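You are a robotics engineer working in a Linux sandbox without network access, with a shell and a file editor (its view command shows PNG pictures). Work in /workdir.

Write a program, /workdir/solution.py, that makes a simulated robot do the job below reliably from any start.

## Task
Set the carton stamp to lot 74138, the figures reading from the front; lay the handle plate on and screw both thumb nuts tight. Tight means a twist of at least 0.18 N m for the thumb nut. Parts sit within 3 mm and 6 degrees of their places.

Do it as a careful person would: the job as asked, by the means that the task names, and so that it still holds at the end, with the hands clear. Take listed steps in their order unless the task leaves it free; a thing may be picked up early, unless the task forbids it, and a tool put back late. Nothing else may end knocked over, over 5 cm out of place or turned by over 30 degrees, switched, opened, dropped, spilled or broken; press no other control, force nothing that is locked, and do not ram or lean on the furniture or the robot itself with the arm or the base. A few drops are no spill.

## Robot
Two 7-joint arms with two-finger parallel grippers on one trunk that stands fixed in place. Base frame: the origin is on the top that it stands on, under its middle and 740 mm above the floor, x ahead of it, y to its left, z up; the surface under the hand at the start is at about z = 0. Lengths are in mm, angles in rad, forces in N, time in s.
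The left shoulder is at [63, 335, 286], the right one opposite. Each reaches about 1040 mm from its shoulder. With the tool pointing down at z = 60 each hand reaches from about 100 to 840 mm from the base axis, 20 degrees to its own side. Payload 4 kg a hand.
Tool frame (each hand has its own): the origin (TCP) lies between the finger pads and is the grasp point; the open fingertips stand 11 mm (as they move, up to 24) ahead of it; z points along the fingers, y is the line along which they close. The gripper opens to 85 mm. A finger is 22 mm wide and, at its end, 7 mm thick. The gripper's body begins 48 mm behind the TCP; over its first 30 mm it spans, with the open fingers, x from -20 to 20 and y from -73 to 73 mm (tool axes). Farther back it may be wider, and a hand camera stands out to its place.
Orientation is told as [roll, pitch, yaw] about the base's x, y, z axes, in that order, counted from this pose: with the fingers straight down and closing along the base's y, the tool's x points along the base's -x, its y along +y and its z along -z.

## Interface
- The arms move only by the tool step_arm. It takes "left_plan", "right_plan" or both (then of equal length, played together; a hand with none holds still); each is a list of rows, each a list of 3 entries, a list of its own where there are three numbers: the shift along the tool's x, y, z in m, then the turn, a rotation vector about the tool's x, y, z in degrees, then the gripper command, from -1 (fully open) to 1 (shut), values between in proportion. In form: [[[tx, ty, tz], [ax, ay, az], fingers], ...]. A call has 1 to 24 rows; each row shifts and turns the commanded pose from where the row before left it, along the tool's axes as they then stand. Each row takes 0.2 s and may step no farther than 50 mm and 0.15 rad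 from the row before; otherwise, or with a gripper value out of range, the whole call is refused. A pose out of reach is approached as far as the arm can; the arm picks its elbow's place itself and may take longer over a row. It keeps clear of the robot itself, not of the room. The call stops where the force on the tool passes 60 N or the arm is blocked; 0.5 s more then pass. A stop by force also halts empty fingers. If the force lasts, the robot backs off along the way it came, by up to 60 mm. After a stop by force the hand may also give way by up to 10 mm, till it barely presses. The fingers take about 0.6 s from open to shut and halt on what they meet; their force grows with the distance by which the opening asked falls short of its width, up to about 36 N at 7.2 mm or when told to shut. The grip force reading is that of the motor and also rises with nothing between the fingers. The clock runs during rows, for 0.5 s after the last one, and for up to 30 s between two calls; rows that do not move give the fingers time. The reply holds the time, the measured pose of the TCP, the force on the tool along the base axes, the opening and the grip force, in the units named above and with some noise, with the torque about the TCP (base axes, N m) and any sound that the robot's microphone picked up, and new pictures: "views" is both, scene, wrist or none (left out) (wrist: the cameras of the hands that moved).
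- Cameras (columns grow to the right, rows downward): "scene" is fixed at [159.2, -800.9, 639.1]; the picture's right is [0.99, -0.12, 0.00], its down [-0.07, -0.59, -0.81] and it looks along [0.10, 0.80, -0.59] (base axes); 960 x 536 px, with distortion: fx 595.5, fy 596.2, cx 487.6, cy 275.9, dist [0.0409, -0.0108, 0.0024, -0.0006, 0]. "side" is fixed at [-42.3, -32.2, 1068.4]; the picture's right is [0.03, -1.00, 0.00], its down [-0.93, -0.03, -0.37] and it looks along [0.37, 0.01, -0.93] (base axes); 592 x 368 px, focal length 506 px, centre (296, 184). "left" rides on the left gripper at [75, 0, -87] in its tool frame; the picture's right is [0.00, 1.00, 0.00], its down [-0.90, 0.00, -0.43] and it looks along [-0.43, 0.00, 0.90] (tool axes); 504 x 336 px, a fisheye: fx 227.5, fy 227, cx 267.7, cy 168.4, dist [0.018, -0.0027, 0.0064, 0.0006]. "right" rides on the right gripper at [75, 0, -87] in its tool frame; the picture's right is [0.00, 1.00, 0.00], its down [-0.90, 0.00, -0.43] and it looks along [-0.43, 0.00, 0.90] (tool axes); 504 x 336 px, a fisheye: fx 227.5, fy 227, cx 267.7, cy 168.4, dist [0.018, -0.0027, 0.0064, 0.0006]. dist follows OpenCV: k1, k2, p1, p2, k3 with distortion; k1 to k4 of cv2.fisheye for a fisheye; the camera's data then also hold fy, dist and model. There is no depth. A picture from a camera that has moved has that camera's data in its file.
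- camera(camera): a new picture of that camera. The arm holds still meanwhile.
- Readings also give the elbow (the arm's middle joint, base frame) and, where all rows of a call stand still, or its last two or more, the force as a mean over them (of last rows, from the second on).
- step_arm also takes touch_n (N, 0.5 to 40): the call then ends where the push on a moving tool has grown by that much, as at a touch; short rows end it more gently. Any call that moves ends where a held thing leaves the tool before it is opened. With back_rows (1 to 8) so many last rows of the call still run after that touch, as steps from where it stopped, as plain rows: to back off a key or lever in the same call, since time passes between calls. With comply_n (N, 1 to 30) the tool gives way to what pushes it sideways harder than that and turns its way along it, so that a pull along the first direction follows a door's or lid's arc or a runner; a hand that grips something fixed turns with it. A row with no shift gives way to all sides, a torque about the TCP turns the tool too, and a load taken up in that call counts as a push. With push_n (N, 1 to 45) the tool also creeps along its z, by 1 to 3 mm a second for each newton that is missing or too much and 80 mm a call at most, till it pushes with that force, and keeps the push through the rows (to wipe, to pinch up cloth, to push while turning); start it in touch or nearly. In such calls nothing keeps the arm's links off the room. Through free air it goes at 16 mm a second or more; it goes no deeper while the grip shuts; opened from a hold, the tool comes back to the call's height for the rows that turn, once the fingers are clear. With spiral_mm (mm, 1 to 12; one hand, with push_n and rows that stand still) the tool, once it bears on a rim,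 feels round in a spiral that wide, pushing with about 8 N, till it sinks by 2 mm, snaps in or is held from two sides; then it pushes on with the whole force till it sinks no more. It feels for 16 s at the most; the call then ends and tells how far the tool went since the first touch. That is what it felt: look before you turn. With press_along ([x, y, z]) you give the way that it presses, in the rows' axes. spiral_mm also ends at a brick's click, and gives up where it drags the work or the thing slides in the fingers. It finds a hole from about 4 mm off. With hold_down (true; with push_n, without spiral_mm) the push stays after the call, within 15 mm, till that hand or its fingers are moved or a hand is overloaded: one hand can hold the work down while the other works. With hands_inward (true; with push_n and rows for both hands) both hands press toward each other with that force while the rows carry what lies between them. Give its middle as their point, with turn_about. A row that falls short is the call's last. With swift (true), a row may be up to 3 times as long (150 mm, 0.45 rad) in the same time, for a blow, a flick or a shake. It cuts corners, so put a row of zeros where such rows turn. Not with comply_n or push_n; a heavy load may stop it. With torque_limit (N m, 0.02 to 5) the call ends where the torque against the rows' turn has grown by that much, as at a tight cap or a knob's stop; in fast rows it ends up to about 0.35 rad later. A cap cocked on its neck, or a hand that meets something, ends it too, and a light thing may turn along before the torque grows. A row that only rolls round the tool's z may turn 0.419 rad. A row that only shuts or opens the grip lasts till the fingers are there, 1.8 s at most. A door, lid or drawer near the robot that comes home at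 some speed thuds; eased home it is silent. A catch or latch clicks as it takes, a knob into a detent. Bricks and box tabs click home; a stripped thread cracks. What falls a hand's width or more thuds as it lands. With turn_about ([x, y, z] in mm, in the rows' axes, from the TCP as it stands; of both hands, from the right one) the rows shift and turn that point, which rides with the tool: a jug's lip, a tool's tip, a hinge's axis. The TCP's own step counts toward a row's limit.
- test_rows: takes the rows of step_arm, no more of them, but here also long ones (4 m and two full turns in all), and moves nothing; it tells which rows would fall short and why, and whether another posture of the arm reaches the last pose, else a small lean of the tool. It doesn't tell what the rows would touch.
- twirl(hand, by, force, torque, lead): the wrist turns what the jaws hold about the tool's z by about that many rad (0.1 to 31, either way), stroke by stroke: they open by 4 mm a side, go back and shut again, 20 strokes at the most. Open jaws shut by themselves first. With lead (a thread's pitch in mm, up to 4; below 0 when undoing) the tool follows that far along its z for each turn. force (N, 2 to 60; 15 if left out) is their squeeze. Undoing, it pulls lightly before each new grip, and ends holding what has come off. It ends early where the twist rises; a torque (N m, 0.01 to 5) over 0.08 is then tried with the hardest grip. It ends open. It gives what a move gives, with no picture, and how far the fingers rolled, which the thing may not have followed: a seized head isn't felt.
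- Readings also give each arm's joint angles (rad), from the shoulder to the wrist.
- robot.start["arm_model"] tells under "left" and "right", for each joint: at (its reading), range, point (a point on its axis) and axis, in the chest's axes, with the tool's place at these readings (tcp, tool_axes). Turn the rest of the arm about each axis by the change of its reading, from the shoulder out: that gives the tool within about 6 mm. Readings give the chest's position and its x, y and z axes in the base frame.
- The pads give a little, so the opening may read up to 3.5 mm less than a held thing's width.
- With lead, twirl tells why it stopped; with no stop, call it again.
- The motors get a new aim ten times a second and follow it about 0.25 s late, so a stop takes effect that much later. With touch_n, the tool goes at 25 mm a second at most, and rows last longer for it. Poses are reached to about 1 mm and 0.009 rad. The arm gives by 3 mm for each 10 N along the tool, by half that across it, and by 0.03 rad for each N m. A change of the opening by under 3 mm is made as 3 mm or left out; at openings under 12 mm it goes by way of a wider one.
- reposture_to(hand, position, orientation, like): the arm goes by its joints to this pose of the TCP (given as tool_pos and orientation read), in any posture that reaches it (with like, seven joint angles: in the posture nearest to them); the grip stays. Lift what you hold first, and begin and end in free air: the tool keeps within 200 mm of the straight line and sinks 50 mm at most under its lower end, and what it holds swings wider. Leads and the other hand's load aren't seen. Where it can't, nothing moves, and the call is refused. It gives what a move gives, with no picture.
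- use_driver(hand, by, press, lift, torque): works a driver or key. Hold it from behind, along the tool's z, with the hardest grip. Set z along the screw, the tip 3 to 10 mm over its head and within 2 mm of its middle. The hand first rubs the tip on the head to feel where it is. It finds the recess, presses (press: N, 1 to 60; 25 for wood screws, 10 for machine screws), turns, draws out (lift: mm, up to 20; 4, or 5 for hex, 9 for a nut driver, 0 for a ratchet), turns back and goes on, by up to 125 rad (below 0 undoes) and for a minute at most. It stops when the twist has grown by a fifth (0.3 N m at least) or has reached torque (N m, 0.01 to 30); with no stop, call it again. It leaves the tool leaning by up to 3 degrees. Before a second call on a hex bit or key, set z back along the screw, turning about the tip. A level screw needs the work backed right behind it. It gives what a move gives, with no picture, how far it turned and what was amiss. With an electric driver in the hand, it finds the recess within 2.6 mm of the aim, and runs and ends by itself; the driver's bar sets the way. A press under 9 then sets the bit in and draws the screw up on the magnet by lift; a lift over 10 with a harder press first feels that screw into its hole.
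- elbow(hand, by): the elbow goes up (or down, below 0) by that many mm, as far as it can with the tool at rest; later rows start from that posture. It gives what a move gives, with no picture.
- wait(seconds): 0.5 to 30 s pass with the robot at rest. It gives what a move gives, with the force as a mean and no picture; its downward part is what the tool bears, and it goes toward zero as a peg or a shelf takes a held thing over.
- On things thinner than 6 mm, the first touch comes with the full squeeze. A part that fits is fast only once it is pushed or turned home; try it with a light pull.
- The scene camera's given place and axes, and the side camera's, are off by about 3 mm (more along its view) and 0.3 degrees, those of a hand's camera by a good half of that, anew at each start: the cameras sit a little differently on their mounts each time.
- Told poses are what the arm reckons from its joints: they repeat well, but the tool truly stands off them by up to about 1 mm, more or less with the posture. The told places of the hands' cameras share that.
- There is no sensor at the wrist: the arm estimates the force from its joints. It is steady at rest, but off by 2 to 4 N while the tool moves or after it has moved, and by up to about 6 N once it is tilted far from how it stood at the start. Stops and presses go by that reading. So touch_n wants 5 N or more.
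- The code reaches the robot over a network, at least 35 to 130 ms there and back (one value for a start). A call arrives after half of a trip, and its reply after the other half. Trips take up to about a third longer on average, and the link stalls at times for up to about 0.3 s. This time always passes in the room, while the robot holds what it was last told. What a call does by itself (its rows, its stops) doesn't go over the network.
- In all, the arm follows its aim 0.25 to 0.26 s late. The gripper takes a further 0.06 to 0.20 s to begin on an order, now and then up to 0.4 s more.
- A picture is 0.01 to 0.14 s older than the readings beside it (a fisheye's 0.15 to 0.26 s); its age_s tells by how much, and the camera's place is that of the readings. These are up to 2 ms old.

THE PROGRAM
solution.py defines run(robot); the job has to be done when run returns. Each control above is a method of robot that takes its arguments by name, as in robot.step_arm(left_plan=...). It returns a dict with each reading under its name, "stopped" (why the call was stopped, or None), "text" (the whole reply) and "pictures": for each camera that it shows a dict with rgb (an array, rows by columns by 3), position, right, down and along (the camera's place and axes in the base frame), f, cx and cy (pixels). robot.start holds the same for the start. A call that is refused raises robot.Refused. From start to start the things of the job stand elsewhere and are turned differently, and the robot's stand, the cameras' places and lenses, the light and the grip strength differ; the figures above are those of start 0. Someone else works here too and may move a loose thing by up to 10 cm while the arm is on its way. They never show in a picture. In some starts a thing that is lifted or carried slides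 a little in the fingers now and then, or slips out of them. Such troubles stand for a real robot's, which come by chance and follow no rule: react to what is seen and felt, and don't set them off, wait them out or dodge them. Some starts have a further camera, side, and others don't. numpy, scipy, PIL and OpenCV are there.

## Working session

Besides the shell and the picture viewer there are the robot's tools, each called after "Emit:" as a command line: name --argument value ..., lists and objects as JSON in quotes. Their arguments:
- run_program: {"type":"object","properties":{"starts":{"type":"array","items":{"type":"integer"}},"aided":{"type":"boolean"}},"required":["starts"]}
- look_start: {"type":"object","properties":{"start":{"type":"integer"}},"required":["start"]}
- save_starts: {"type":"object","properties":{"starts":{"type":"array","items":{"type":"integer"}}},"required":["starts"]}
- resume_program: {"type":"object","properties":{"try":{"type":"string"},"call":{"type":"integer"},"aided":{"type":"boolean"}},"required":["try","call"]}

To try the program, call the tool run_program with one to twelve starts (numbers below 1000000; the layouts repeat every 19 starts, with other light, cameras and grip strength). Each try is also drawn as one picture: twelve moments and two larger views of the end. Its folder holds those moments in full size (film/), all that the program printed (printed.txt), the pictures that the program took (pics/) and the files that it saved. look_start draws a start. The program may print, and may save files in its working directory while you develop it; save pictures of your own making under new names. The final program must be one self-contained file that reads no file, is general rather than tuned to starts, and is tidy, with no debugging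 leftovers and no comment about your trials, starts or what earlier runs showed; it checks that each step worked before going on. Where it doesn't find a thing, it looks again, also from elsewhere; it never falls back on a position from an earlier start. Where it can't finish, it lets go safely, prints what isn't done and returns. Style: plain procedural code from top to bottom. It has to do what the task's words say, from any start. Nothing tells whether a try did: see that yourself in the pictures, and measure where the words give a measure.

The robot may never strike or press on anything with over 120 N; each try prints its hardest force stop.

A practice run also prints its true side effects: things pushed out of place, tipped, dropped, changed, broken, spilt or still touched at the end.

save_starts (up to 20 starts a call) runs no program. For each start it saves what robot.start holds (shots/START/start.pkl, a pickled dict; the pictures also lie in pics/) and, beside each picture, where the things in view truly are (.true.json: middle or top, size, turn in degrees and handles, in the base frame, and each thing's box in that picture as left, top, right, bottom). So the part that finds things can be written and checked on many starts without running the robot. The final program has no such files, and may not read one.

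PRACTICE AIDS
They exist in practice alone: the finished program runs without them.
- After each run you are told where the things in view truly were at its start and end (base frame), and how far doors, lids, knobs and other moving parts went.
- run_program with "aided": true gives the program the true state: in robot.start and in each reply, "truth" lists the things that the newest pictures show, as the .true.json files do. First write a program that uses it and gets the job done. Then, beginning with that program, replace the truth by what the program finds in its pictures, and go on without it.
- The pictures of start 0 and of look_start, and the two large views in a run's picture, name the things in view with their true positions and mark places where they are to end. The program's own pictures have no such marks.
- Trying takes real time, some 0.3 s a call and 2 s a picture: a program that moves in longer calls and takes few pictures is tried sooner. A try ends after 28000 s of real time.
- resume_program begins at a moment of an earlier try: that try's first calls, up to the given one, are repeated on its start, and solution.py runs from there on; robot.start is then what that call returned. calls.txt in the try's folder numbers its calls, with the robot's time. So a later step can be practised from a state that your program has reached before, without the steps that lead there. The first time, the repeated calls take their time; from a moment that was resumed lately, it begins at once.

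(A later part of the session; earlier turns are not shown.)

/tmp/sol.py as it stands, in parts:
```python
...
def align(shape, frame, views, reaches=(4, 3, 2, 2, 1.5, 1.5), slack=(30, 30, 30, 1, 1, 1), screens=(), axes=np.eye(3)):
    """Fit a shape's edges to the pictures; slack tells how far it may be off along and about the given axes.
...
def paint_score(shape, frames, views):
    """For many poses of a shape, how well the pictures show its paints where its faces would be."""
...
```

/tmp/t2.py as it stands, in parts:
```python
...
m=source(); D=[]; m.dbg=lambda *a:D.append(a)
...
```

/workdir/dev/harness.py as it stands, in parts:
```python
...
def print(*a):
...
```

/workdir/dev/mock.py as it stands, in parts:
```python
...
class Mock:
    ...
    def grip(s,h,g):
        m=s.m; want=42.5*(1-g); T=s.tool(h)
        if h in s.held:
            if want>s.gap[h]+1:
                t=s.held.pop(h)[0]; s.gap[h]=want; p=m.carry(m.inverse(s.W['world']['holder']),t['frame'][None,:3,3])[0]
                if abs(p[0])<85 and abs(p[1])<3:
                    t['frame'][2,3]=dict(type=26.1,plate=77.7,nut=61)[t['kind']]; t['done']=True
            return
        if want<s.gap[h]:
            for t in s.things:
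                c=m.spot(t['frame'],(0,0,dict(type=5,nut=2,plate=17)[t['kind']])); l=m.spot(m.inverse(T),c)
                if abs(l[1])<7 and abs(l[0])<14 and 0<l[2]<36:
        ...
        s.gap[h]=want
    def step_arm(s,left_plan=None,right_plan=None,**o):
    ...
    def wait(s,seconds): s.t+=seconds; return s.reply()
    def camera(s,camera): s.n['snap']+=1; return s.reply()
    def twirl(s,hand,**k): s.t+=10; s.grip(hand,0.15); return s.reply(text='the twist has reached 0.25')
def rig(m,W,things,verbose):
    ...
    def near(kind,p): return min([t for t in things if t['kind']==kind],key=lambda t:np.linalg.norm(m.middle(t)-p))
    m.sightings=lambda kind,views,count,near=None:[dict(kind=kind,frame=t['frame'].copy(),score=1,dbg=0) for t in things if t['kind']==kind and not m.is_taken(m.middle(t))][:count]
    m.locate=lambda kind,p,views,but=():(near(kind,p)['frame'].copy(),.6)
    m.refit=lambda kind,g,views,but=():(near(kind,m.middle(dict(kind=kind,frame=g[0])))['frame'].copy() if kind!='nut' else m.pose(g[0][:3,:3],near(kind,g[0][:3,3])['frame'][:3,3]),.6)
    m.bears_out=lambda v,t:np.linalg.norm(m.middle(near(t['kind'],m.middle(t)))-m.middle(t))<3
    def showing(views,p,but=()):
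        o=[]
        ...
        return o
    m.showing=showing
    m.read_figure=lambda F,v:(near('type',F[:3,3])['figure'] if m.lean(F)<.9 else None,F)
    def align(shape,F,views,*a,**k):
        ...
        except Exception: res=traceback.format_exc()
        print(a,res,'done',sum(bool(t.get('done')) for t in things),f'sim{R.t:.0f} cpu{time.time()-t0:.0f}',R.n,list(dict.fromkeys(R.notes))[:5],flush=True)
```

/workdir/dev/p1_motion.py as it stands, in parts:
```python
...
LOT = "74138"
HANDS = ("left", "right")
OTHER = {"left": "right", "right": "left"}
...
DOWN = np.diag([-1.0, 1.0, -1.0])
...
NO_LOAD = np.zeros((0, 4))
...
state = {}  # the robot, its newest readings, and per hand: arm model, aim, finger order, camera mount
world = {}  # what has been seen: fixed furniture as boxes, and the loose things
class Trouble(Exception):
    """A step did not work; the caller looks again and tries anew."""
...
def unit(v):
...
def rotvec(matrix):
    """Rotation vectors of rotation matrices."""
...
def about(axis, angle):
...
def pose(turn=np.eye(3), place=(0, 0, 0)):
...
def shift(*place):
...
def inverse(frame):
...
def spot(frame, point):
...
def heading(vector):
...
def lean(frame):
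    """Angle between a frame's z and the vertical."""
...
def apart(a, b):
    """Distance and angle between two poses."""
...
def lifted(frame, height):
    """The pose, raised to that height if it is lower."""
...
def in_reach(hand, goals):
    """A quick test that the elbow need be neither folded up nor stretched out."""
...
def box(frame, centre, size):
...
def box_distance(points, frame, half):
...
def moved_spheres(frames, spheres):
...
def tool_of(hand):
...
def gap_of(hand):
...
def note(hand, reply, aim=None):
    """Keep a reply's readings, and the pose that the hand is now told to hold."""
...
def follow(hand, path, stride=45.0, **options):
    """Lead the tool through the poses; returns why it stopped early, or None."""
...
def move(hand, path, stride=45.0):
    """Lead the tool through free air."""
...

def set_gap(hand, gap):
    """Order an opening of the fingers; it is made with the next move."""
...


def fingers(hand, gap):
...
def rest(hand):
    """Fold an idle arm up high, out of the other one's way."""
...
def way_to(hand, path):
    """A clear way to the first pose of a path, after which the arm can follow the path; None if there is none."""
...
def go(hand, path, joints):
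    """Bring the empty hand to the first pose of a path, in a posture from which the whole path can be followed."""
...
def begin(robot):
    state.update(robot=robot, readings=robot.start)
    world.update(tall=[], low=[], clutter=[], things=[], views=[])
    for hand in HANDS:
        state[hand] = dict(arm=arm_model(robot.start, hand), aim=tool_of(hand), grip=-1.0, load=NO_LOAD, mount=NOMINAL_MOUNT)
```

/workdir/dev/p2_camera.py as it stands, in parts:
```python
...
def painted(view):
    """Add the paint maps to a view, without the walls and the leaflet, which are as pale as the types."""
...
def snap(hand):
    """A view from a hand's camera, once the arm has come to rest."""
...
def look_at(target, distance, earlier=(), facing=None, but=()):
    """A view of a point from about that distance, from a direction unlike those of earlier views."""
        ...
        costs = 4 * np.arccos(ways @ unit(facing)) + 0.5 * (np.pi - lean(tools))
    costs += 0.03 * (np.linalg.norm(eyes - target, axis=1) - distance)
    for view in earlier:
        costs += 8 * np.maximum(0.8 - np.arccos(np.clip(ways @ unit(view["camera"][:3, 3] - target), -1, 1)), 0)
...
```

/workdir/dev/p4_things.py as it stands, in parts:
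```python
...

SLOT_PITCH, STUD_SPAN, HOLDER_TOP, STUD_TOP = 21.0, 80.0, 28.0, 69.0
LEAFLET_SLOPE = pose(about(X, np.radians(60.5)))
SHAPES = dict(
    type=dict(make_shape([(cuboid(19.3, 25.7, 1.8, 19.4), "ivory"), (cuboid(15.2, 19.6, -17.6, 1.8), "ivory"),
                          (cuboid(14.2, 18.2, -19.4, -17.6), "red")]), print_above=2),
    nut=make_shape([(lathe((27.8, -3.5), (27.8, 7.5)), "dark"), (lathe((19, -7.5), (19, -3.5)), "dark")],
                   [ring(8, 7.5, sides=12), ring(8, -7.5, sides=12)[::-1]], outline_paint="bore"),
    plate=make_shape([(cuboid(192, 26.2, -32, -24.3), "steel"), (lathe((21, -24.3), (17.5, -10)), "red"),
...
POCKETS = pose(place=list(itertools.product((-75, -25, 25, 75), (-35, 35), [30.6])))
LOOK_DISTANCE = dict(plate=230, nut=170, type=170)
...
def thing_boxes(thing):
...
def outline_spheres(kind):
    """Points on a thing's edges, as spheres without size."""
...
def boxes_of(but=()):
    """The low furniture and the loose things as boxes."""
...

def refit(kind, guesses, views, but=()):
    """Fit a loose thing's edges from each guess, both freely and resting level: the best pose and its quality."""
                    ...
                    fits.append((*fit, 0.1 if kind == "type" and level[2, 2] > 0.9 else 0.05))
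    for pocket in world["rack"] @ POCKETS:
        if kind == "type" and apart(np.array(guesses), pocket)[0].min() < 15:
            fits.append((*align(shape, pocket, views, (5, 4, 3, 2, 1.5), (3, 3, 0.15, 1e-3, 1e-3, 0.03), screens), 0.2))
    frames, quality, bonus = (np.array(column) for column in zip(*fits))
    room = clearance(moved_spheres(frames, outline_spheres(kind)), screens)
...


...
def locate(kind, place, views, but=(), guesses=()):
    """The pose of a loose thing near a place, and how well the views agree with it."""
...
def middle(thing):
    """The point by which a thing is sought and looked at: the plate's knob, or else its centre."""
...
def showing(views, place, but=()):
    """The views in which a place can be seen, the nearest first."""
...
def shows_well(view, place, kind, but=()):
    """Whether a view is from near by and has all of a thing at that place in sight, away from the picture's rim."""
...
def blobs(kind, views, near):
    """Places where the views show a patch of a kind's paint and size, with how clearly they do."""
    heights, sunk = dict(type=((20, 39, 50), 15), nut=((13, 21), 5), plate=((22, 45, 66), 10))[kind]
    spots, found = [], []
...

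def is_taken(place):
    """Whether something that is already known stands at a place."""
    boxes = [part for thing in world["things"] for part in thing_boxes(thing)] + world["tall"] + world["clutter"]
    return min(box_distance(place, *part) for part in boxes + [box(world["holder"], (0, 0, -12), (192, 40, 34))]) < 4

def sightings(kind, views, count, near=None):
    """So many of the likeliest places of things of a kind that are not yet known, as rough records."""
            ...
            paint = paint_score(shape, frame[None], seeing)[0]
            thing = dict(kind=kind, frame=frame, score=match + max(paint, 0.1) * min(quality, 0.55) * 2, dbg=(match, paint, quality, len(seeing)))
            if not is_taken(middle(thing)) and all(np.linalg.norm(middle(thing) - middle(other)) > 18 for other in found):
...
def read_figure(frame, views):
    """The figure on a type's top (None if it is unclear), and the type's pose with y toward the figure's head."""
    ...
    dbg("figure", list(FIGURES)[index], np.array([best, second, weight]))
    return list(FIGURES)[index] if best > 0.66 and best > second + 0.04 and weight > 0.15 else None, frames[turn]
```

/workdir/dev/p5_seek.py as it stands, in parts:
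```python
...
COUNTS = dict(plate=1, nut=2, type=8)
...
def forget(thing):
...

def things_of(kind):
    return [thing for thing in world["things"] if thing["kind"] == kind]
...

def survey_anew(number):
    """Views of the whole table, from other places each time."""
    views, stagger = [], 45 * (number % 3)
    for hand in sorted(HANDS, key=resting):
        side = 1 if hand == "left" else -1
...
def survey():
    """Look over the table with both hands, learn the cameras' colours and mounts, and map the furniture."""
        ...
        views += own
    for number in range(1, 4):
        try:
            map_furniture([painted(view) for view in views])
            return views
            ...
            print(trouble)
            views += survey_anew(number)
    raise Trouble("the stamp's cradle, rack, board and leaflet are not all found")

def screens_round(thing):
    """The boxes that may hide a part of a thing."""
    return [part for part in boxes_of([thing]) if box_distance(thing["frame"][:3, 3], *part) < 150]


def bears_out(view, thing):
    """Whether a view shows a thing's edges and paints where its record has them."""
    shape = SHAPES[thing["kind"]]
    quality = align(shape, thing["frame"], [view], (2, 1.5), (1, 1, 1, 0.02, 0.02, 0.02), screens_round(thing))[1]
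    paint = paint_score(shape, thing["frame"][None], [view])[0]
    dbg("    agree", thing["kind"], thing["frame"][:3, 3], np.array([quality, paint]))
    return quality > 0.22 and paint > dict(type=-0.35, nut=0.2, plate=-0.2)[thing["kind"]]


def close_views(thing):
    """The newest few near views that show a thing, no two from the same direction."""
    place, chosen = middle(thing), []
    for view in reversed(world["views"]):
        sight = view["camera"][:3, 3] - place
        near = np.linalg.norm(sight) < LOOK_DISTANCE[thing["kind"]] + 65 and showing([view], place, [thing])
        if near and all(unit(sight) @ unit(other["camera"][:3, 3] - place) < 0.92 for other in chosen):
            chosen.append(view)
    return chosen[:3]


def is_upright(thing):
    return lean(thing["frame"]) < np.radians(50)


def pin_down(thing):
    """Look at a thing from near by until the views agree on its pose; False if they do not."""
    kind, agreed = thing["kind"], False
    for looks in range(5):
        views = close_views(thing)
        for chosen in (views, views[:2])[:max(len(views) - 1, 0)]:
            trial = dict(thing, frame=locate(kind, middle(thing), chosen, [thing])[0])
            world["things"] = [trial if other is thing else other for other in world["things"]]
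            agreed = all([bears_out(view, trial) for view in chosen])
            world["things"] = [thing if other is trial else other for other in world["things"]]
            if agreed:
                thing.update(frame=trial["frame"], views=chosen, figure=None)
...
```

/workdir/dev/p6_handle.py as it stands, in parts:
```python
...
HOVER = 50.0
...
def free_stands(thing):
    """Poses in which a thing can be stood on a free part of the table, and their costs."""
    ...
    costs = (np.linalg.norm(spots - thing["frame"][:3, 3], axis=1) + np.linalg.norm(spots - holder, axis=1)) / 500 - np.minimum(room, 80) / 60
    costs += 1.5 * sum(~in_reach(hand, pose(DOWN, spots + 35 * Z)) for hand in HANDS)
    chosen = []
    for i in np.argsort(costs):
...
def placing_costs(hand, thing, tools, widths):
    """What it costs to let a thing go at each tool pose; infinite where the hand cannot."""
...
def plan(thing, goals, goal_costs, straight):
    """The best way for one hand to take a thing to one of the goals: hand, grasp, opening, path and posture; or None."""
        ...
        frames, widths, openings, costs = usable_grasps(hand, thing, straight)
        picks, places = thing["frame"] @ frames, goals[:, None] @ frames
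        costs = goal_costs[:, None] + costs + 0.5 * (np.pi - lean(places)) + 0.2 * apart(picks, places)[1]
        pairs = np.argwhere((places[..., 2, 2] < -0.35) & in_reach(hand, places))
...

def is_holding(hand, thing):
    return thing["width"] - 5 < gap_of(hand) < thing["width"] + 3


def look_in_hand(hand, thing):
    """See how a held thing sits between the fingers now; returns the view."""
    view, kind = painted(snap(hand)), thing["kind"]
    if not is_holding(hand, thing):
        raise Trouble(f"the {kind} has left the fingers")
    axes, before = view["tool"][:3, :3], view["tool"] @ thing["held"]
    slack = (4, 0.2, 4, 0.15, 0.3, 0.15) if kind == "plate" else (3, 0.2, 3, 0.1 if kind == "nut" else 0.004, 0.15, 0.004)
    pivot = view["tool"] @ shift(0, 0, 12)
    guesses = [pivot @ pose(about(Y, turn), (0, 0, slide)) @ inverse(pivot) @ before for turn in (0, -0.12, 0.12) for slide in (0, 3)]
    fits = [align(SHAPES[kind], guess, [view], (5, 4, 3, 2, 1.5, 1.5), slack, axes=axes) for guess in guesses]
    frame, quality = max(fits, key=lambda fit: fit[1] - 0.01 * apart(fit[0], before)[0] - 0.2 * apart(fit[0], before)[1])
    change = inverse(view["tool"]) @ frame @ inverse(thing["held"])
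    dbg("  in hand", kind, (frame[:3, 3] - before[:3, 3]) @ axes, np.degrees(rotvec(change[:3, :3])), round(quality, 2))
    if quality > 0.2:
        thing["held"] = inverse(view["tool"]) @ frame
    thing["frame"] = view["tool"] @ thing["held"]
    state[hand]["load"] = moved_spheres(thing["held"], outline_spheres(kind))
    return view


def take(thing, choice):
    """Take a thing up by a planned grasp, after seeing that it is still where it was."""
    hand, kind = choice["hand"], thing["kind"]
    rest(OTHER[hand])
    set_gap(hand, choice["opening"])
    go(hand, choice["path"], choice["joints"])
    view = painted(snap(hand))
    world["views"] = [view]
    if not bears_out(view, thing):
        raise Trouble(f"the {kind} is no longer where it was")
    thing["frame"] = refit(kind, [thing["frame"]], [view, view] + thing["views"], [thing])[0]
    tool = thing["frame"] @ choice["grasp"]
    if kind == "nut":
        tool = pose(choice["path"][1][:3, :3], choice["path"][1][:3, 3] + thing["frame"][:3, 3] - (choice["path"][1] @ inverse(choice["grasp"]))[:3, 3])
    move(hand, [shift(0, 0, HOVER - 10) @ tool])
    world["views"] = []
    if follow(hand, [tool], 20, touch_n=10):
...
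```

```bash
cd /workdir; python3 - <<'EOF'
p='dev/p1_motion.py'; s=open(p).read()
s=s.replace('''def set_gap(hand, gap):''','''def steered(hand, goal):
    """The pose to aim at for a near goal, allowing for how far the tool now stands off its aim."""
    return state[hand]["aim"] @ inverse(tool_of(hand)) @ goal


def set_gap(hand, gap):''')
s=s.replace('''    state.update(robot=robot, readings=robot.start)''','''    state.update(robot=robot, readings=robot.start, random=np.random.default_rng(0), surveys=0)''')
s=s.replace('''grip=-1.0, load=NO_LOAD, mount''','''grip=-1.0, thing=None, load=NO_LOAD, mount''')
open(p,'w').write(s)

p='dev/p2_camera.py'; s=open(p).read()
s=s.replace('''    costs += 0.03 * (np.linalg.norm(eyes - target, axis=1) - distance)
''','''    costs += 0.03 * (np.linalg.norm(eyes - target, axis=1) - distance) + 0.15 * state["random"].random(len(costs))
''')
open(p,'w').write(s)

p='dev/p4_things.py'; s=open(p).read()
s=s.replace('''SLOT_PITCH, STUD_SPAN, HOLDER_TOP, STUD_TOP = 21.0, 80.0, 28.0, 69.0
''','''SLOT_PITCH, STUD_SPAN, HOLDER_TOP, STUD_TOP = 21.0, 80.0, 28.0, 69.0
THREAD_PITCH, THREAD_LENGTH, NUT_SEAT = 1.25, 7.5, 61.2
SEATS = dict(  # in the holder's frame; a nut's is where it rests on the start of the thread
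    type=pose(place=[(SLOT_PITCH * i, 0, -1.5) for i in range(-2, 3)]), plate=shift(0, 0, 50)[None],
    nut=pose(place=[(x, 0, NUT_SEAT + THREAD_LENGTH - HOLDER_TOP) for x in (-STUD_SPAN, STUD_SPAN)]))
''')
s=s.replace('''def refit(kind''','''def berths(kind):
    """The poses in which the rack or the holder would keep a thing of a kind."""
    seats = world["holder"] @ SEATS[kind]
    return np.concatenate([seats, *dict(type=[world["rack"] @ POCKETS], nut=[shift(0, 0, -THREAD_LENGTH) @ seats], plate=[])[kind]])


def refit(kind''')
a=s.index('    for pocket in world["rack"]'); b=s.index('    frames, quality, bonus =')
s=s[:a]+'''    for berth in berths(kind):
        if apart(np.array(guesses), berth)[0].min() < 15:
            slack = dict(type=(3, 3, 0.15, 1e-3, 1e-3, 0.03), nut=(3, 3, 3, 1e-3, 1e-3, 1e-3), plate=(3, 3, 1, 0.01, 0.02, 0.02))[kind]
            fits.append((*align(shape, berth, views, (5, 4, 3, 2, 1.5), slack, screens, berth[:3, :3]), 0.2 if kind == "type" else 0.1))
'''+s[b:]
s=s.replace('''thing = dict(kind=kind, frame=frame, score=match + max(paint, 0.1) * min(quality, 0.55) * 2, dbg=(match, paint, quality, len(seeing)))''',
'''score = match + max(paint, 0.1) * min(quality, 0.55) * 2
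            thing = dict(kind=kind, frame=frame, score=score, views=[], figure=None, tries=0)''')
s=s.replace("best > 0.66 and best > second + 0.04 and weight > 0.15","best > 0.79 and best > second + 0.05 and weight > 0.2")
s=s.replace('''    boxes = [part for thing in world["things"] for part in thing_boxes(thing)] + world["tall"] + world["clutter"]
    return min(box_distance(place, *part) for part in boxes + [box(world["holder"], (0, 0, -12), (192, 40, 34))]) < 4''',
'''    boxes = [part for thing in world["things"] for part in thing_boxes(thing)] + world["tall"] + world["clutter"]
    return min(box_distance(place, *part) for part in boxes + [box(world["holder"], (0, 0, -15), (192, 36, 30))]) < 4''')
open(p,'w').write(s)

p='dev/p5_seek.py'; s=open(p).read()
s=s.replace('''def things_of(kind):''','''def is_known(thing):
    return any(other is thing for other in world["things"])


def things_of(kind):''')
s=s.replace('''def survey_anew(number):
    """Views of the whole table, from other places each time."""
    views, stagger = [], 45 * (number % 3)
''','''def survey_anew():
    """Views of the whole table, from other places each time."""
    number = state["surveys"] = state["surveys"] + 1
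    views, stagger = [], 45 * (number % 3)
''').replace("for number in range(1, 4):\n        try:\n            map_f","for _ in range(4):\n        try:\n            map_f").replace("views += survey_anew(number)","views += survey_anew()")
a=s.index('def screens_round(')
s=s[:a]+'''def screens_round(thing):
    """The boxes that may hide a part of a thing."""
    return [part for part in boxes_of([thing]) if box_distance(thing["frame"][:3, 3], *part) < 150]


def bears_out(view, thing, frame, least):
    """Whether a view shows at least that share of a thing's edges, and its paints, in that pose."""
    shape = SHAPES[thing["kind"]]
    quality = align(shape, frame, [view], (2, 1.5), (1, 1, 1, 0.02, 0.02, 0.02), screens_round(thing))[1]
    paint = paint_score(shape, frame[None], [view])[0]
    dbg("    agree", thing["kind"], frame[:3, 3], round(np.degrees(lean(frame)), 1), np.array([quality, paint]))
    return quality > least and paint > dict(type=-0.35, nut=0.1, plate=-0.3)[thing["kind"]]


def close_views(thing):
    """The newest few near views that show a thing, no two from the same direction."""
    place, chosen = middle(thing), []
    for view in reversed(world["views"]):
        sight = unit(view["camera"][:3, 3] - place)
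        if all(sight @ unit(other["camera"][:3, 3] - place) < 0.9 for other in chosen) and shows_well(view, place, thing["kind"], [thing]):
            chosen.append(view)
    return chosen[:3]


def is_upright(thing):
    return lean(thing["frame"]) < np.radians(50)


def agree_on(thing, views, least):
    """Note the pose and the figure of a thing if the views agree on one."""
    frame = locate(thing["kind"], middle(thing), views, [thing], [thing["frame"]])[0]
    if not all([bears_out(view, thing, frame, least) for view in views]):
        return False
    figure, frame = read_figure(frame, views) if thing["kind"] == "type" else (None, frame)
    thing.update(frame=frame, views=views, figure=figure)
    return True


def pin_down(thing):
    """Look at a thing from near by until the views agree on its pose and show its figure; False if they do not agree."""
    kind, looks, thing["views"] = thing["kind"], [], []
    while True:
        views = close_views(thing)
        agreed = any(agree_on(thing, views[:count], 0.33 - 0.03 * len(looks)) for count in range(len(views), 1, -1))
        if agreed and (kind != "type" or thing["figure"] or not is_upright(thing)) or len(looks) > 3 + bool(thing["views"]):
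            return bool(thing["views"])
        try:
            looks.append(look_at(middle(thing), LOOK_DISTANCE[kind], views + looks[-2:], thing["frame"][:3, 2] if agreed else None, [thing]))
        except Trouble as trouble:
            print(trouble)
            return bool(thing["views"])
        world["views"].append(looks[-1])


def seek_near(thing):
    """Find a thing again that has left its place for another near by; it is forgotten if it is not there."""
    forget(thing)
    place, world["views"] = middle(thing) * [1, 1, 0], []
    for _ in range(2):
        world["views"].append(look_at(place, 340, world["views"]))
    for other in sightings(thing["kind"], world["views"], 2, place):
        dbg("  near", other["frame"][:3, 3], other["score"])
        thing["frame"] = other["frame"]
        world["things"].append(thing)
        if other["score"] > 0.6 and pin_down(thing):
            return True
        forget(thing)
    return False


def examine(thing):
    """Pin a thing down where it was last seen, or else wherever it has got to near by; False if it is gone."""
    try:
        return not thing.pop("lost", False) and pin_down(thing) or seek_near(thing)
    except Trouble as trouble:
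        print(trouble)
        return False


def take_stock(views):
    """Find in the views the things that are not known, and examine them."""
    missing = {kind: count - len(things_of(kind)) for kind, count in COUNTS.items() if count > len(things_of(kind))}
    candidates = {}
    for kind, count in missing.items():
        candidates[kind] = sightings(kind, views, count + 2)
        world["things"] += candidates[kind][:count]
    for kind, count in missing.items():
        for thing in candidates[kind]:
            if not is_known(thing):
                if count == 0 or is_taken(middle(thing)):
                    continue
                world["things"].append(thing)
            count -= examine(thing)
            dbg("stock", kind, thing["frame"][:3, 3], round(np.degrees(lean(thing["frame"]))), thing["figure"], round(thing["score"], 2), bool(thing["views"]))


'''
open(p,'w').write(s)

p='dev/p6_handle.py'; s=open(p).read()
s=s.replace('''        picks, places = thing["frame"] @ frames, goals[:, None] @ frames
''','''        costs = costs + 0.8 * thing["tries"] * (state["random"].random(len(costs)) + state["random"].random())
        picks, places = thing["frame"] @ frames, goals[:, None] @ frames
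''')
s=s.replace('''    costs += 1.5 * sum(~in_reach(hand, pose(DOWN, spots + 35 * Z)) for hand in HANDS)
''','''    costs += 1.5 * sum(~in_reach(hand, pose(DOWN, spots + 35 * Z)) for hand in HANDS) + 0.3 * thing["tries"] * state["random"].random(len(spots))
''')
a=s.index('def is_holding(')
s=s[:a]+'''def is_holding(hand, thing):
    return thing["width"] - 5 < gap_of(hand) < thing["width"] + 3


def look_in_hand(hand):
    """See whether the held thing has slid or turned between the fingers; returns the view."""
    thing, view = state[hand]["thing"], painted(snap(hand))
    kind, axes, before = thing["kind"], view["tool"][:3, :3], view["tool"] @ thing["held"]
    if not is_holding(hand, thing):
        raise Trouble(f"the {kind} has left the fingers")
    thing["frame"] = before
    steady = dict(type=(0.7, 0.2, 0.2, 0.004, 0.01, 0.004), nut=(0.7, 0.2, 0.2, 0.01, 0.01, 0.004), plate=(2, 0.2, 2, 0.1, 0.1, 0.1))[kind]
    loose = dict(type=(1, 0.2, 4, 0.004, 0.15, 0.004), nut=(1, 0.2, 4, 0.1, 0.15, 0.004), plate=(4, 0.2, 4, 0.2, 0.5, 0.2))[kind]
    pivot, screens = view["tool"] @ shift(0, 0, 18), screens_round(thing)
    turns = (0, -0.2, 0.2) + (-0.5, 0.5, -0.9, 0.9) * (kind == "plate")
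    guesses = [shift(0, 0, -slide) @ pivot @ pose(about(Y, turn)) @ inverse(pivot) @ before for turn in turns for slide in (0, 3, 7)]
    fits = [(*align(SHAPES[kind], before, [view], (4, 3, 2, 1.5, 1.5), steady, screens, axes), 0.12)]
    fits += [(*align(SHAPES[kind], guess, [view], (5, 4, 3, 2, 1.5, 1.5), loose, screens, axes), 0) for guess in guesses]
    frame, quality, _ = max(fits, key=lambda fit: fit[1] + fit[2] - 0.1 * apart(fit[0], before)[1])
    dbg("  in hand", kind, (frame[:3, 3] - before[:3, 3]) @ axes, np.degrees(rotvec(axes.T @ frame[:3, :3] @ before[:3, :3].T @ axes)), round(quality, 2), round(fits[0][1], 2), frame[:3, 3])
    if quality > 0.2:
        thing.update(frame=frame, held=inverse(view["tool"]) @ frame)
    state[hand]["load"] = moved_spheres(thing["held"], outline_spheres(kind))
    return view


def reach_round(thing, choice):
    """Bring the open fingers round a thing by a planned grasp, after seeing that it is still where it was."""
    hand, kind, views, planned = choice["hand"], thing["kind"], thing["views"], thing["frame"]
    rest(OTHER[hand])
    set_gap(hand, choice["opening"])
    go(hand, choice["path"], choice["joints"])
    view = painted(snap(hand))
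    world["views"], thing["views"] = [view], []
    frame = refit(kind, [planned], [view, view] + views, [thing])[0]
    if kind == "nut" or frame[:3, 0] @ planned[:3, 0] < 0:  # the shapes look the same when turned about their z
        spin = heading(frame[:3, :3].T @ planned[:3, 0])
        frame = frame @ pose(about(Z, spin if kind == "nut" else np.pi))
    if not bears_out(view, thing, frame, 0.24) or apart(frame, planned)[0] > 7 or apart(frame, planned)[1] > 0.25:
        raise Trouble(f"the {kind} is no longer where it was")
    tool = frame @ choice["grasp"]
    move(hand, [shift(0, 0, HOVER - 12) @ tool])
    thing.update(frame=frame, held=inverse(choice["grasp"]), width=choice["width"])
    state[hand]["thing"], world["views"] = thing, []
    if follow(hand, [steered(hand, tool)], 20, touch_n=10):
        raise Trouble(f"the fingers met something on their way down to the {kind}")
    return tool


def take(thing, choice):
    """Take a thing up by a planned grasp."""
    hand, tool = choice["hand"], reach_round(thing, choice)
    off = (thing["frame"][:3, 3] - spot(tool_of(hand), thing["held"][:3, 3])) @ tool[:3, :3]
    thing["held"] = shift(off[0], 0, off[2]) @ thing["held"]
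    fingers(hand, 0)
    if not is_holding(hand, thing):
        raise Trouble(f"the fingers did not close on the {thing['kind']}")
    forget(thing)
    move(hand, [shift(0, 0, 12) @ state[hand]["aim"], shift(0, 0, HOVER) @ state[hand]["aim"]], 20)
    look_in_hand(hand)


def carry_to(hand, goals, costs):
    """Bring the held thing to a little above the cheapest goal that the arm can get it to; returns that goal's index."""
    thing = state[hand]["thing"]
    tools = goals @ inverse(thing["held"])
    costs = costs + 0.5 * (np.pi - lean(tools)) + 0.2 * apart(tools, state[hand]["aim"])[1]
    order = [i for i in np.argsort(costs) if tools[i, 2, 2] < -0.3 and in_reach(hand, tools[i])]
    if order:
        costs[order] += placing_costs(hand, thing, tools[order], np.full(len(order), thing["width"]))
    for i in sorted(order, key=lambda i: costs[i])[:15]:
        path = np.array([shift(0, 0, 25) @ tools[i], shift(0, 0, -20 * (goals[i, 2, 3] > 45)) @ tools[i]])
        way = way_to(hand, path) if np.isfinite(costs[i]) else None
        if way is not None:
            move(hand, way)
            return i
    raise Trouble(f"the {hand} hand cannot bring the {thing['kind']} where it is wanted")


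def release(hand):
    """Open the fingers, note where that leaves the thing, and draw the hand up."""
    thing, state[hand]["thing"], state[hand]["load"], world["views"] = state[hand]["thing"], None, NO_LOAD, []
    thing["views"] = []
    if not is_known(thing):
        thing.update(frame=tool_of(hand) @ thing["held"], lost=not is_holding(hand, thing))
        world["things"].append(thing)
    fingers(hand, max(thing["width"] + 14, gap_of(hand)))
    move(hand, [shift(0, 0, 8) @ state[hand]["aim"], shift(0, 0, HOVER) @ state[hand]["aim"]], 25)


def stand_down(hand, planned=None):
    """Stand the held thing on a free part of the table and let it go."""
    thing = state[hand]["thing"]
    goals, costs = free_stands(thing)
    if planned is not None:
        goals, costs = np.concatenate([goals, [planned]]), np.r_[costs, costs.min() - 1 + 3 * (lean(planned) > 0.1)]
    goal = goals[carry_to(hand, goals, costs)]
    look_in_hand(hand)
    tool = goal @ inverse(thing["held"])
    move(hand, [shift(0, 0, 20) @ tool])
    follow(hand, [shift(0, 0, 6) @ tool], 5, touch_n=6) or follow(hand, [shift(0, 0, -0.5) @ tool], 1.5, touch_n=6)
    release(hand)


def let_go(hand):
    """Free a hand after a trouble: what it still carries is stood on the table, or else lowered where it is."""
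    thing = state[hand]["thing"]
    if thing is None:
        return
    state["readings"] = state["robot"].wait(seconds=1)
    if not is_known(thing) and is_holding(hand, thing):
        try:
            move(hand, [lifted(state[hand]["aim"], 130)])
            look_in_hand(hand)
            return stand_down(hand)
        except Trouble as trouble:
            print(trouble)
        if state[hand]["thing"] and is_holding(hand, thing):
            follow(hand, [shift(0, 0, 25 - tool_of(hand)[2, 3]) @ state[hand]["aim"]], 5, touch_n=6)
    if state[hand]["thing"]:
        release(hand)


'''
open(p,'w').write(s)
EOF
cat > dev/p7_job.py <<'EOF'
# ---------------------------------------------------------------- the steps of the job

NEEDED = dict(type=len(LOT), plate=1, nut=2)
ENTRY = dict(type=20.9, plate=23.0, nut=7.8)  # how far a thing sinks from the rim or the stud's tip to its seat
TWIST = 0.3  # N m; well over the 0.18 that count as tight


def own_seats(thing):
    """The seats at which a thing may belong, in the holder's frame."""
    seats = SEATS[thing["kind"]]
    return seats if thing["kind"] != "type" else seats[[figure == thing["figure"] for figure in LOT]]


def sits_at(thing, seat):
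    """Whether a thing has been seen in a seat; a nut may be anywhere on the thread."""
    local = inverse(world["holder"] @ seat) @ thing["frame"]
    depth = local[2, 3] + THREAD_LENGTH / 2 * (thing["kind"] == "nut")
    height, tilt = dict(type=(2.5, 0.1), plate=(2.5, 0.03), nut=(7, 0.2))[thing["kind"]]
    facing = dict(type=local[0, 0], plate=abs(local[0, 0]), nut=1)[thing["kind"]]
    return bool(thing["views"]) and np.hypot(*local[:2, 3]) < 3.5 and abs(depth) < height and lean(local) < tilt and facing > 0.99


def seated(kind):
    return [thing for thing in things_of(kind) if any(sits_at(thing, seat) for seat in own_seats(thing))]


def free_seats(thing):
    """The poses in the holder's frame in which a thing can be put in now."""
    others = [other["frame"] for other in things_of(thing["kind"]) if other is not thing]
    seats = [seat for seat in own_seats(thing) if all(apart(world["holder"] @ seat, other)[0] > 14 for other in others)]
    turns = dict(type=1, plate=2, nut=24)[thing["kind"]]
    return np.array([seat @ pose(about(Z, 2 * np.pi * i / turns)) for seat in seats for i in range(turns)])


def loose(kind):
    """The things of a kind that may be needed and are not in their seats, the likeliest to succeed first."""
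    things = [thing for thing in things_of(kind) if not any(thing is other for other in seated(kind))]
    if kind == "type":
        spares = [thing for thing in things if thing["figure"] and thing["figure"] not in LOT]
        racked = [thing for thing in things if apart(world["rack"] @ POCKETS, thing["frame"])[0].min() < 5]
        unclear = [thing for thing in racked if not thing["figure"] and len(spares) < COUNTS["type"] - len(LOT)]
        things = [thing for thing in things if not any(thing is other for other in spares + unclear)]
    return sorted(things, key=lambda thing: thing["tries"] + 0.5 * (not is_upright(thing)))


def stand_anew(thing):
    """Stand a thing on a free part of the table, upright if one move can do that; False if no hand can take it."""
    goals, costs = free_stands(thing)
    distance, angle = apart(goals, thing["frame"])
    for stance in (lean(goals) < 0.1, lean(goals) > 0.1):
        chosen = stance & ((distance > 25) | (angle > 0.4))
        choice = plan(thing, goals[chosen], costs[chosen], False)
        if choice:
            dbg("staging", thing["kind"], choice["hand"], round(choice["cost"], 1), choice["opening"], choice["width"], choice["goal"][:3, 3], np.degrees(lean(choice["goal"])).round(), np.degrees(np.pi - lean(choice["path"][[1, -1]])))
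            take(thing, choice)
            stand_down(choice["hand"], choice["goal"])
            return True
    return False


def make_room(thing):
    """Move the nearest other loose part of the job away from a thing that no hand can get at."""
    others = [other for kind in NEEDED for other in loose(kind) if other is not thing and other["views"]]
    gaps = [min(box_distance(middle(thing), *part) for part in thing_boxes(other)) for other in others]
    if not any(gaps[i] < 70 and stand_anew(others[i]) for i in np.argsort(gaps)):
        thing["views"] = []
        raise Trouble(f"no hand can take the {thing['kind']} where it lies")


def refit_holder(view, held):
    """Place the holder as this camera sees it now, so that the errors of camera and arm cancel."""
    screens = [part for thing in world["things"] + [held] for part in thing_boxes(thing)]
    frame, quality = align(SHAPES["holder"], world["holder"], [view], (4, 3, 2, 1.5, 1.5), (2, 2, 0.1, 1e-3, 1e-3, 0.02), screens)
    dbg("  holder", frame[:3, 3], np.degrees(heading(frame[:3, 0])).round(2), round(quality, 2))
    frame[2, 3] = HOLDER_TOP
    if quality > 0.35:
        world["holder"] = frame


def insert(hand, seat):
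    """Lower the held thing into its seat; where it meets the rim or a stud's tip, the hand feels round for the way in."""
    thing = state[hand]["thing"]
    entry = ENTRY[thing["kind"]]

    def tool_at(rise):
        return shift(0, 0, rise) @ world["holder"] @ seat @ inverse(thing["held"])

    def is_in():
        dbg("  DEPTH", thing["kind"], tool_of(hand)[:3, 3] - tool_at(0)[:3, 3])
        return tool_of(hand)[2, 3] < tool_at(0.45 * entry)[2, 3]

    for _ in range(3):
        for rise in (12, 6):
            refit_holder(look_in_hand(hand), thing)
            move(hand, [steered(hand, tool_at(entry + rise))], 15)
        move(hand, [steered(hand, tool_at(entry + 3))])
        follow(hand, [steered(hand, tool_at(-1))], 2, touch_n=6)
        if not is_in() and is_holding(hand, thing):
            note(hand, state["robot"].step_arm(**{hand + "_plan": [[[0, 0, 0], [0, 0, 0], 1]] * 2}, push_n=8, spiral_mm=3))
        if is_in() or not is_holding(hand, thing):
            return release(hand)
        move(hand, [shift(0, 0, 25) @ state[hand]["aim"]], 10)
    raise Trouble(f"the {thing['kind']} does not go into its seat")


def fit_in(thing):
    """Take a thing to its seat if a hand can do so with a hold from straight above; else bring it nearer to that."""
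    seats = free_seats(thing)
    thing["tries"] += 0.5
    goals = shift(0, 0, ENTRY[thing["kind"]] + 2) @ world["holder"] @ seats.reshape(-1, 4, 4)
    choice = plan(thing, goals, np.zeros(len(goals)), True)
    if choice:
        dbg("direct", thing["kind"], thing["figure"], choice["hand"], round(choice["cost"], 1), choice["opening"])
        take(thing, choice)
        insert(choice["hand"], seats[carry_to(choice["hand"], goals, np.zeros(len(goals)))])
    elif not stand_anew(thing):
        make_room(thing)


def fit_next(kind):
    """One step toward having the things of a kind in their seats; True once they are."""
    if len(seated(kind)) >= NEEDED[kind]:
        return True
    if loose(kind) and loose(kind)[0]["tries"] < 4:
        fit_in(loose(kind)[0])
        return False
    print(f"a {kind} is missing; looking over the table again")
    world["things"] = [thing for thing in world["things"] if thing["kind"] != kind] + seated(kind)
    world["views"] = []
    take_stock(survey_anew())
    return False


def wind(nut, angle):
    """Turn a nut on its stud by that angle at most (below 0 undoes it); True if it came to be tight on the way."""
    choice = plan(nut, nut["frame"] @ pose(about(Z, np.arange(24) * np.pi / 12)), np.zeros(24), True)
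    nut["tries"] += 0.2
    if not choice:
        nut["views"] = []
        raise Trouble("no hand can get at the nut on its stud")
    hand, calls = choice["hand"], int(np.ceil(abs(angle) / 20))
    reach_round(nut, choice)
    for _ in range(calls):
        reply = note(hand, state["robot"].twirl(hand=hand, by=angle / calls, torque=TWIST if angle > 0 else 2 * TWIST, lead=THREAD_PITCH * np.sign(angle)))
        nut["frame"] = shift(0, 0, -THREAD_PITCH * np.sign(angle) * abs(reply.get("fingers rolled", 0)) / (2 * np.pi)) @ nut["frame"]
        if reply["stopped"]:
            break
    release(hand)
    examine(nut)
    if reply["stopped"] and "torque asked" not in reply["stopped"] or not any(nut is other for other in seated("nut")):
        raise Trouble(f"the nut did not turn on its stud as it should ({reply['stopped']})")
    return bool(reply["stopped"])


def start_nuts():
    """One step toward having both nuts on their studs and run down to just over the plate, which one alone would lever up."""
    for nut in seated("nut"):
        rise = nut["frame"][2, 3] - NUT_SEAT
        dbg("nut rise", rise)
        if rise > 2.8:
            wind(nut, 2 * np.pi * (THREAD_LENGTH - 0.45 if rise > THREAD_LENGTH - 2 else rise - 1.3) / THREAD_PITCH)
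            return False
    return fit_next("nut")


def tighten_nuts():
    """Tighten the nuts in turn; True if both hold the twist and the plate lies flat. If it does not, the low nut is eased."""
    if not start_nuts():
        return False
    high, low = sorted(seated("nut"), key=lambda nut: -nut["frame"][2, 3])
    if not all(wind(nut, 18) for nut in (high, low, high)):
        return False
    if not things_of("plate"):
        take_stock(survey_anew())
    for plate in things_of("plate"):
        slope = examine(plate) and plate["frame"][2, 0] * np.sign(plate["frame"][:3, 0] @ (high["frame"] - low["frame"])[:3, 3])
        dbg("plate slope", np.degrees(slope), plate["frame"][:3, 3])
        if abs(slope) > 0.02:
            lever = STUD_SPAN - 2.5 * SLOT_PITCH
            wind(low if slope > 0 else high, -2 * np.pi * (lever * abs(slope) + 0.3) / THREAD_PITCH)
            return False
    return bool(seated("plate"))


def keep_at(step, tries):
    """Repeat a step until it tells that its part of the job is done; before each, free the hands and check what has moved."""
    for _ in range(tries):
        try:
            for hand in HANDS:
                let_go(hand)
            for thing in [thing for thing in world["things"] if not thing["views"]]:
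                examine(thing)
            if step():
                return True
        except (Trouble, state["robot"].Refused) as trouble:
            print(trouble)
    return False


def run(robot):
    begin(robot)
    steps = [(f"set the types to {LOT}", lambda: fit_next("type"), 45), ("lay the handle plate on", lambda: fit_next("plate"), 16),
             ("screw the thumb nuts on", start_nuts, 24), ("tighten the thumb nuts", tighten_nuts, 8)]
    try:
        take_stock(survey())
        while steps and keep_at(*steps[0][1:]):
            steps.pop(0)
    except (Trouble, robot.Refused) as trouble:
        print(trouble)
    for hand in HANDS:
        keep_at(lambda: rest(hand) or True, 1) if "holder" in world else None
    print("Not done: " + "; ".join(step[0] for step in steps) if steps else f"The stamp is set to lot {LOT}, with both nuts tight.")
EOF
```

```text
(no output)
```

```bash
cd /workdir; python3 - <<'EOF'
p='dev/p6_handle.py'; s=open(p).read()
s=s.replace('0.8 * thing["tries"] *','0.7 * int(thing["tries"]) *').replace('0.3 * thing["tries"] *','0.3 * int(thing["tries"]) *')
s=s.replace("costs.min() - 1 + 3 * (lean(planned) > 0.1)]","costs.min() - 3]")
open(p,'w').write(s)
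p='dev/p7_job.py'; s=open(p).read()
s=s.replace('''    thing["tries"] += 0.5
''','')
s=s.replace('''            stand_down(choice["hand"], choice["goal"])
''','''            stand_down(choice["hand"], choice["goal"])
            thing["tries"] += 0.3
''')
s=s.replace('''    if loose(kind) and loose(kind)[0]["tries"] < 4:
        fit_in(loose(kind)[0])
        return False
''','''    for thing in loose(kind):
        if thing["tries"] < 5:
            try:
                fit_in(thing)
            except Trouble:
                thing["tries"] += 1
                raise
            return False
''')
s=s.replace('''if other is not thing and other["views"]]
''','''if other is not thing and other["views"]
              and np.hypot(*(other["frame"] - world["holder"])[:2, 3]) > STUD_SPAN + 5]
''')
open(p,'w').write(s)
p='dev/p4_things.py'; s=open(p).read()
s=s.replace("nut=((13, 21), 5), plate=((22, 45, 66), 10)","nut=((13, 21, 36, 70), 5), plate=((22, 45, 66, 98), 10)")
s=s.replace('''boxes + [box(world["holder"], (0, 0, -15), (192, 36, 30))]) < 4''','''boxes) < 4''')
open(p,'w').write(s)
p='dev/mock.py'; s=open(p).read()
s=s.replace('''dict(kind=kind,frame=t['frame'].copy(),score=1,dbg=0)''','''dict(kind=kind,frame=t['frame'].copy(),score=1,views=[],figure=None,tries=0)''')
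s=s.replace("m.locate=lambda kind,p,views,but=():","m.locate=lambda kind,p,views,but=(),g=():")
s=s.replace("m.bears_out=lambda v,t:np.linalg.norm(m.middle(near(t['kind'],m.middle(t)))-m.middle(t))<3","m.bears_out=lambda v,t,F,least:np.linalg.norm(m.middle(near(t['kind'],m.middle(t)))-m.middle(t))<9")
s=s.replace("    m.showing=showing\n","    m.showing=showing; m.shows_well=lambda v,p,kind,but=():np.linalg.norm(v['camera'][:3,3]-p)<m.LOOK_DISTANCE[kind]+65 and bool(showing([v],p))\n")
s=s.replace("dict(type=26.1,plate=77.7,nut=61)","dict(type=26.5,plate=78,nut=68.7)")
s=s.replace('''    def twirl(s,hand,**k): s.t+=10; s.grip(hand,0.15); return s.reply(text='the twist has reached 0.25')''',
'''    def twirl(s,hand,by,**k):
        t=min([t for t in s.things if t['kind']=='nut'],key=lambda t:np.linalg.norm(t['frame'][:3,3]-s.tool(hand)[:3,3]))
        a=min(by,(t['frame'][2,3]-61.2)/1.25*2*np.pi); t['frame'][2,3]-=a*1.25/2/np.pi; s.t+=10+4*abs(a); s.gap[hand]=39
        return dict(s.reply(stopped='the twist at the wrist rose to the torque asked for' if a<by else None),**{'fingers rolled':a})''')
s=s.replace("list(dict.fromkeys(R.notes))[:5]","list(dict.fromkeys(R.notes))[-6:]")
open(p,'w').write(s)
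p='dev/bench.py'; s=open(p).read()
open(p,'w').write(s)
EOF
cat /tmp/t2.py; export OMP_NUM_THREADS=1; (python3 dev/mock.py 0 1 2 3 4 5 6 > /tmp/m0.txt 2>&1 & python3 dev/mock.py 7 9 10 11 12 14 15 > /tmp/m1.txt 2>&1; wait); cat /tmp/m0.txt /tmp/m1.txt | cut -c1-600
```

```text
import sys,time; sys.path.insert(0,'dev')
from off import *
m=source(); D=[]; m.dbg=lambda *a:D.append(a)
for s in list(DATA)[int(sys.argv[1])::2]:
    L=load(s); es=views_of(m,L,lambda i,e:i<5); vs=[e['v'] for e in es[:5]]
    m.map_furniture(vs); W=m.world; t0=time.time()
    T=truths(dict(log=L['log'][:5]))
    P={'type':[t['centre'] for t in T if t['name'].startswith('fig')]+list(m.carry(W['rack'],[(-75,35,31),(75,35,31),(-25,-35,31)])),'nut':[t['centre'] for t in T if 'nut' in t['name']],'plate':[t['centre'] for t in T if 'plate' in t['name']]}
    print(s)
    for kind,n in(('plate',1),('nut',2),('type',8)):
        f=m.sightings(kind,vs,n+1); out=[]
        for k,t in enumerate(f):
            d=np.linalg.norm(np.array(P[kind])-t['frame'][:3,3],axis=1).min()
            if d>14 or k>=n-1: out.append(f"{k}:{'ok' if d<14 else f'X{d:.0f}'}{t['frame'][:3,3].round() if d>14 else ''}{np.array(t['dbg'])}".replace('  ',' '))
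        print('  ',kind,len(f),*out[:4]); W['things']+=f[:n]
    print('   time',round(time.time()-t0))
0 ran done 8 sim1107 cpu45 {'swing': 15, 'snap': 175, 'step': 417} ['the left arm finds no way to another posture', 'The stamp is set to lot 74138, with both nuts tight.']
1 ran done 4 sim928 cpu71 {'swing': 15, 'snap': 232, 'step': 502} ['the fingers did not close on the type', 'HIT-4.6@[380. 170.  31.]', 'a type is missing; looking over the table again', 'HIT-6.3@[378. 172.  34.]', 'HIT-5.6@[380. 170.  36.]', 'Not done: set the types to 74138; lay the handle plate on; screw the thumb nuts on; tighten the thumb nuts']
2 ran done 5 sim833 cpu51 {'swing': 32, 'snap': 181, 'step': 391} ['HIT-4.6@[340. 309.  31.]', 'a type is missing; looking over the table again', 'the right hand cannot bring the plate where it is wanted', 'a plate is missing; looking over the table again', 'the right arm finds no way to another posture', 'Not done: lay the handle plate on; screw the thumb nuts on; tighten the thumb nuts']
3 ran done 8 sim829 cpu22 {'swing': 8, 'snap': 113, 'step': 252} ['The stamp is set to lot 74138, with both nuts tight.']
4 ran done 4 sim901 cpu73 {'swing': 58, 'snap': 179, 'step': 302} ['no camera can be brought to look there', 'HIT-6.7@[160. 317.  39.]', 'the fingers did not close on the type', 'a type is missing; looking over the table again', 'the left arm finds no way to another posture', 'Not done: set the types to 74138; lay the handle plate on; screw the thumb nuts on; tighten the thumb nuts']
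5 ran done 8 sim993 cpu35 {'swing': 13, 'snap': 147, 'step': 346} ['HIT-2.0@[272.   1.  86.]', 'The stamp is set to lot 74138, with both nuts tight.']
6 ran done 8 sim922 cpu29 {'swing': 7, 'snap': 133, 'step': 312} ['the left arm finds no way to another posture', 'The stamp is set to lot 74138, with both nuts tight.']
7 ran done 8 sim929 cpu33 {'swing': 7, 'snap': 140, 'step': 317} ['HIT-51.9@[450. 541. 330.]', 'HIT-33.9@[441. 522. 330.]', 'HIT-14.8@[432. 504. 330.]', 'the right hand cannot bring the type where it is wanted', 'the right arm finds no way to another posture', 'The stamp is set to lot 74138, with both nuts tight.']
9 ran done 4 sim788 cpu55 {'swing': 29, 'snap': 189, 'step': 380} ['the right arm finds no way to another posture', 'a type is missing; looking over the table again', 'the left arm finds no way to another posture', 'Not done: set the types to 74138; lay the handle plate on; screw the thumb nuts on; tighten the thumb nuts']
10 ran done 8 sim780 cpu18 {'swing': 10, 'snap': 98, 'step': 217} ['The stamp is set to lot 74138, with both nuts tight.']
11 ran done 8 sim740 cpu16 {'swing': 9, 'snap': 95, 'step': 207} ['The stamp is set to lot 74138, with both nuts tight.']
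12 ran done 3 sim943 cpu76 {'swing': 15, 'snap': 223, 'step': 518} ['a type is missing; looking over the table again', 'HIT-1.7@[248.  88.  80.]', 'HIT-5.6@[326. 246.  36.]', 'HIT-6.9@[150.  -6.  34.]', 'HIT-1.1@[288. 278.  72.]', 'Not done: set the types to 74138; lay the handle plate on; screw the thumb nuts on; tighten the thumb nuts']
14 ran done 8 sim781 cpu21 {'swing': 8, 'snap': 103, 'step': 231} ['the left arm finds no way to another posture', 'HIT-0.8@[344. -63.  91.]', 'HIT-0.7@[350. -22.  92.]', 'HIT-7.3@[402. 310.  49.]', 'the fingers did not close on the type', 'The stamp is set to lot 74138, with both nuts tight.']
15 ran done 8 sim873 cpu23 {'swing': 11, 'snap': 118, 'step': 267} ['The stamp is set to lot 74138, with both nuts tight.']
```

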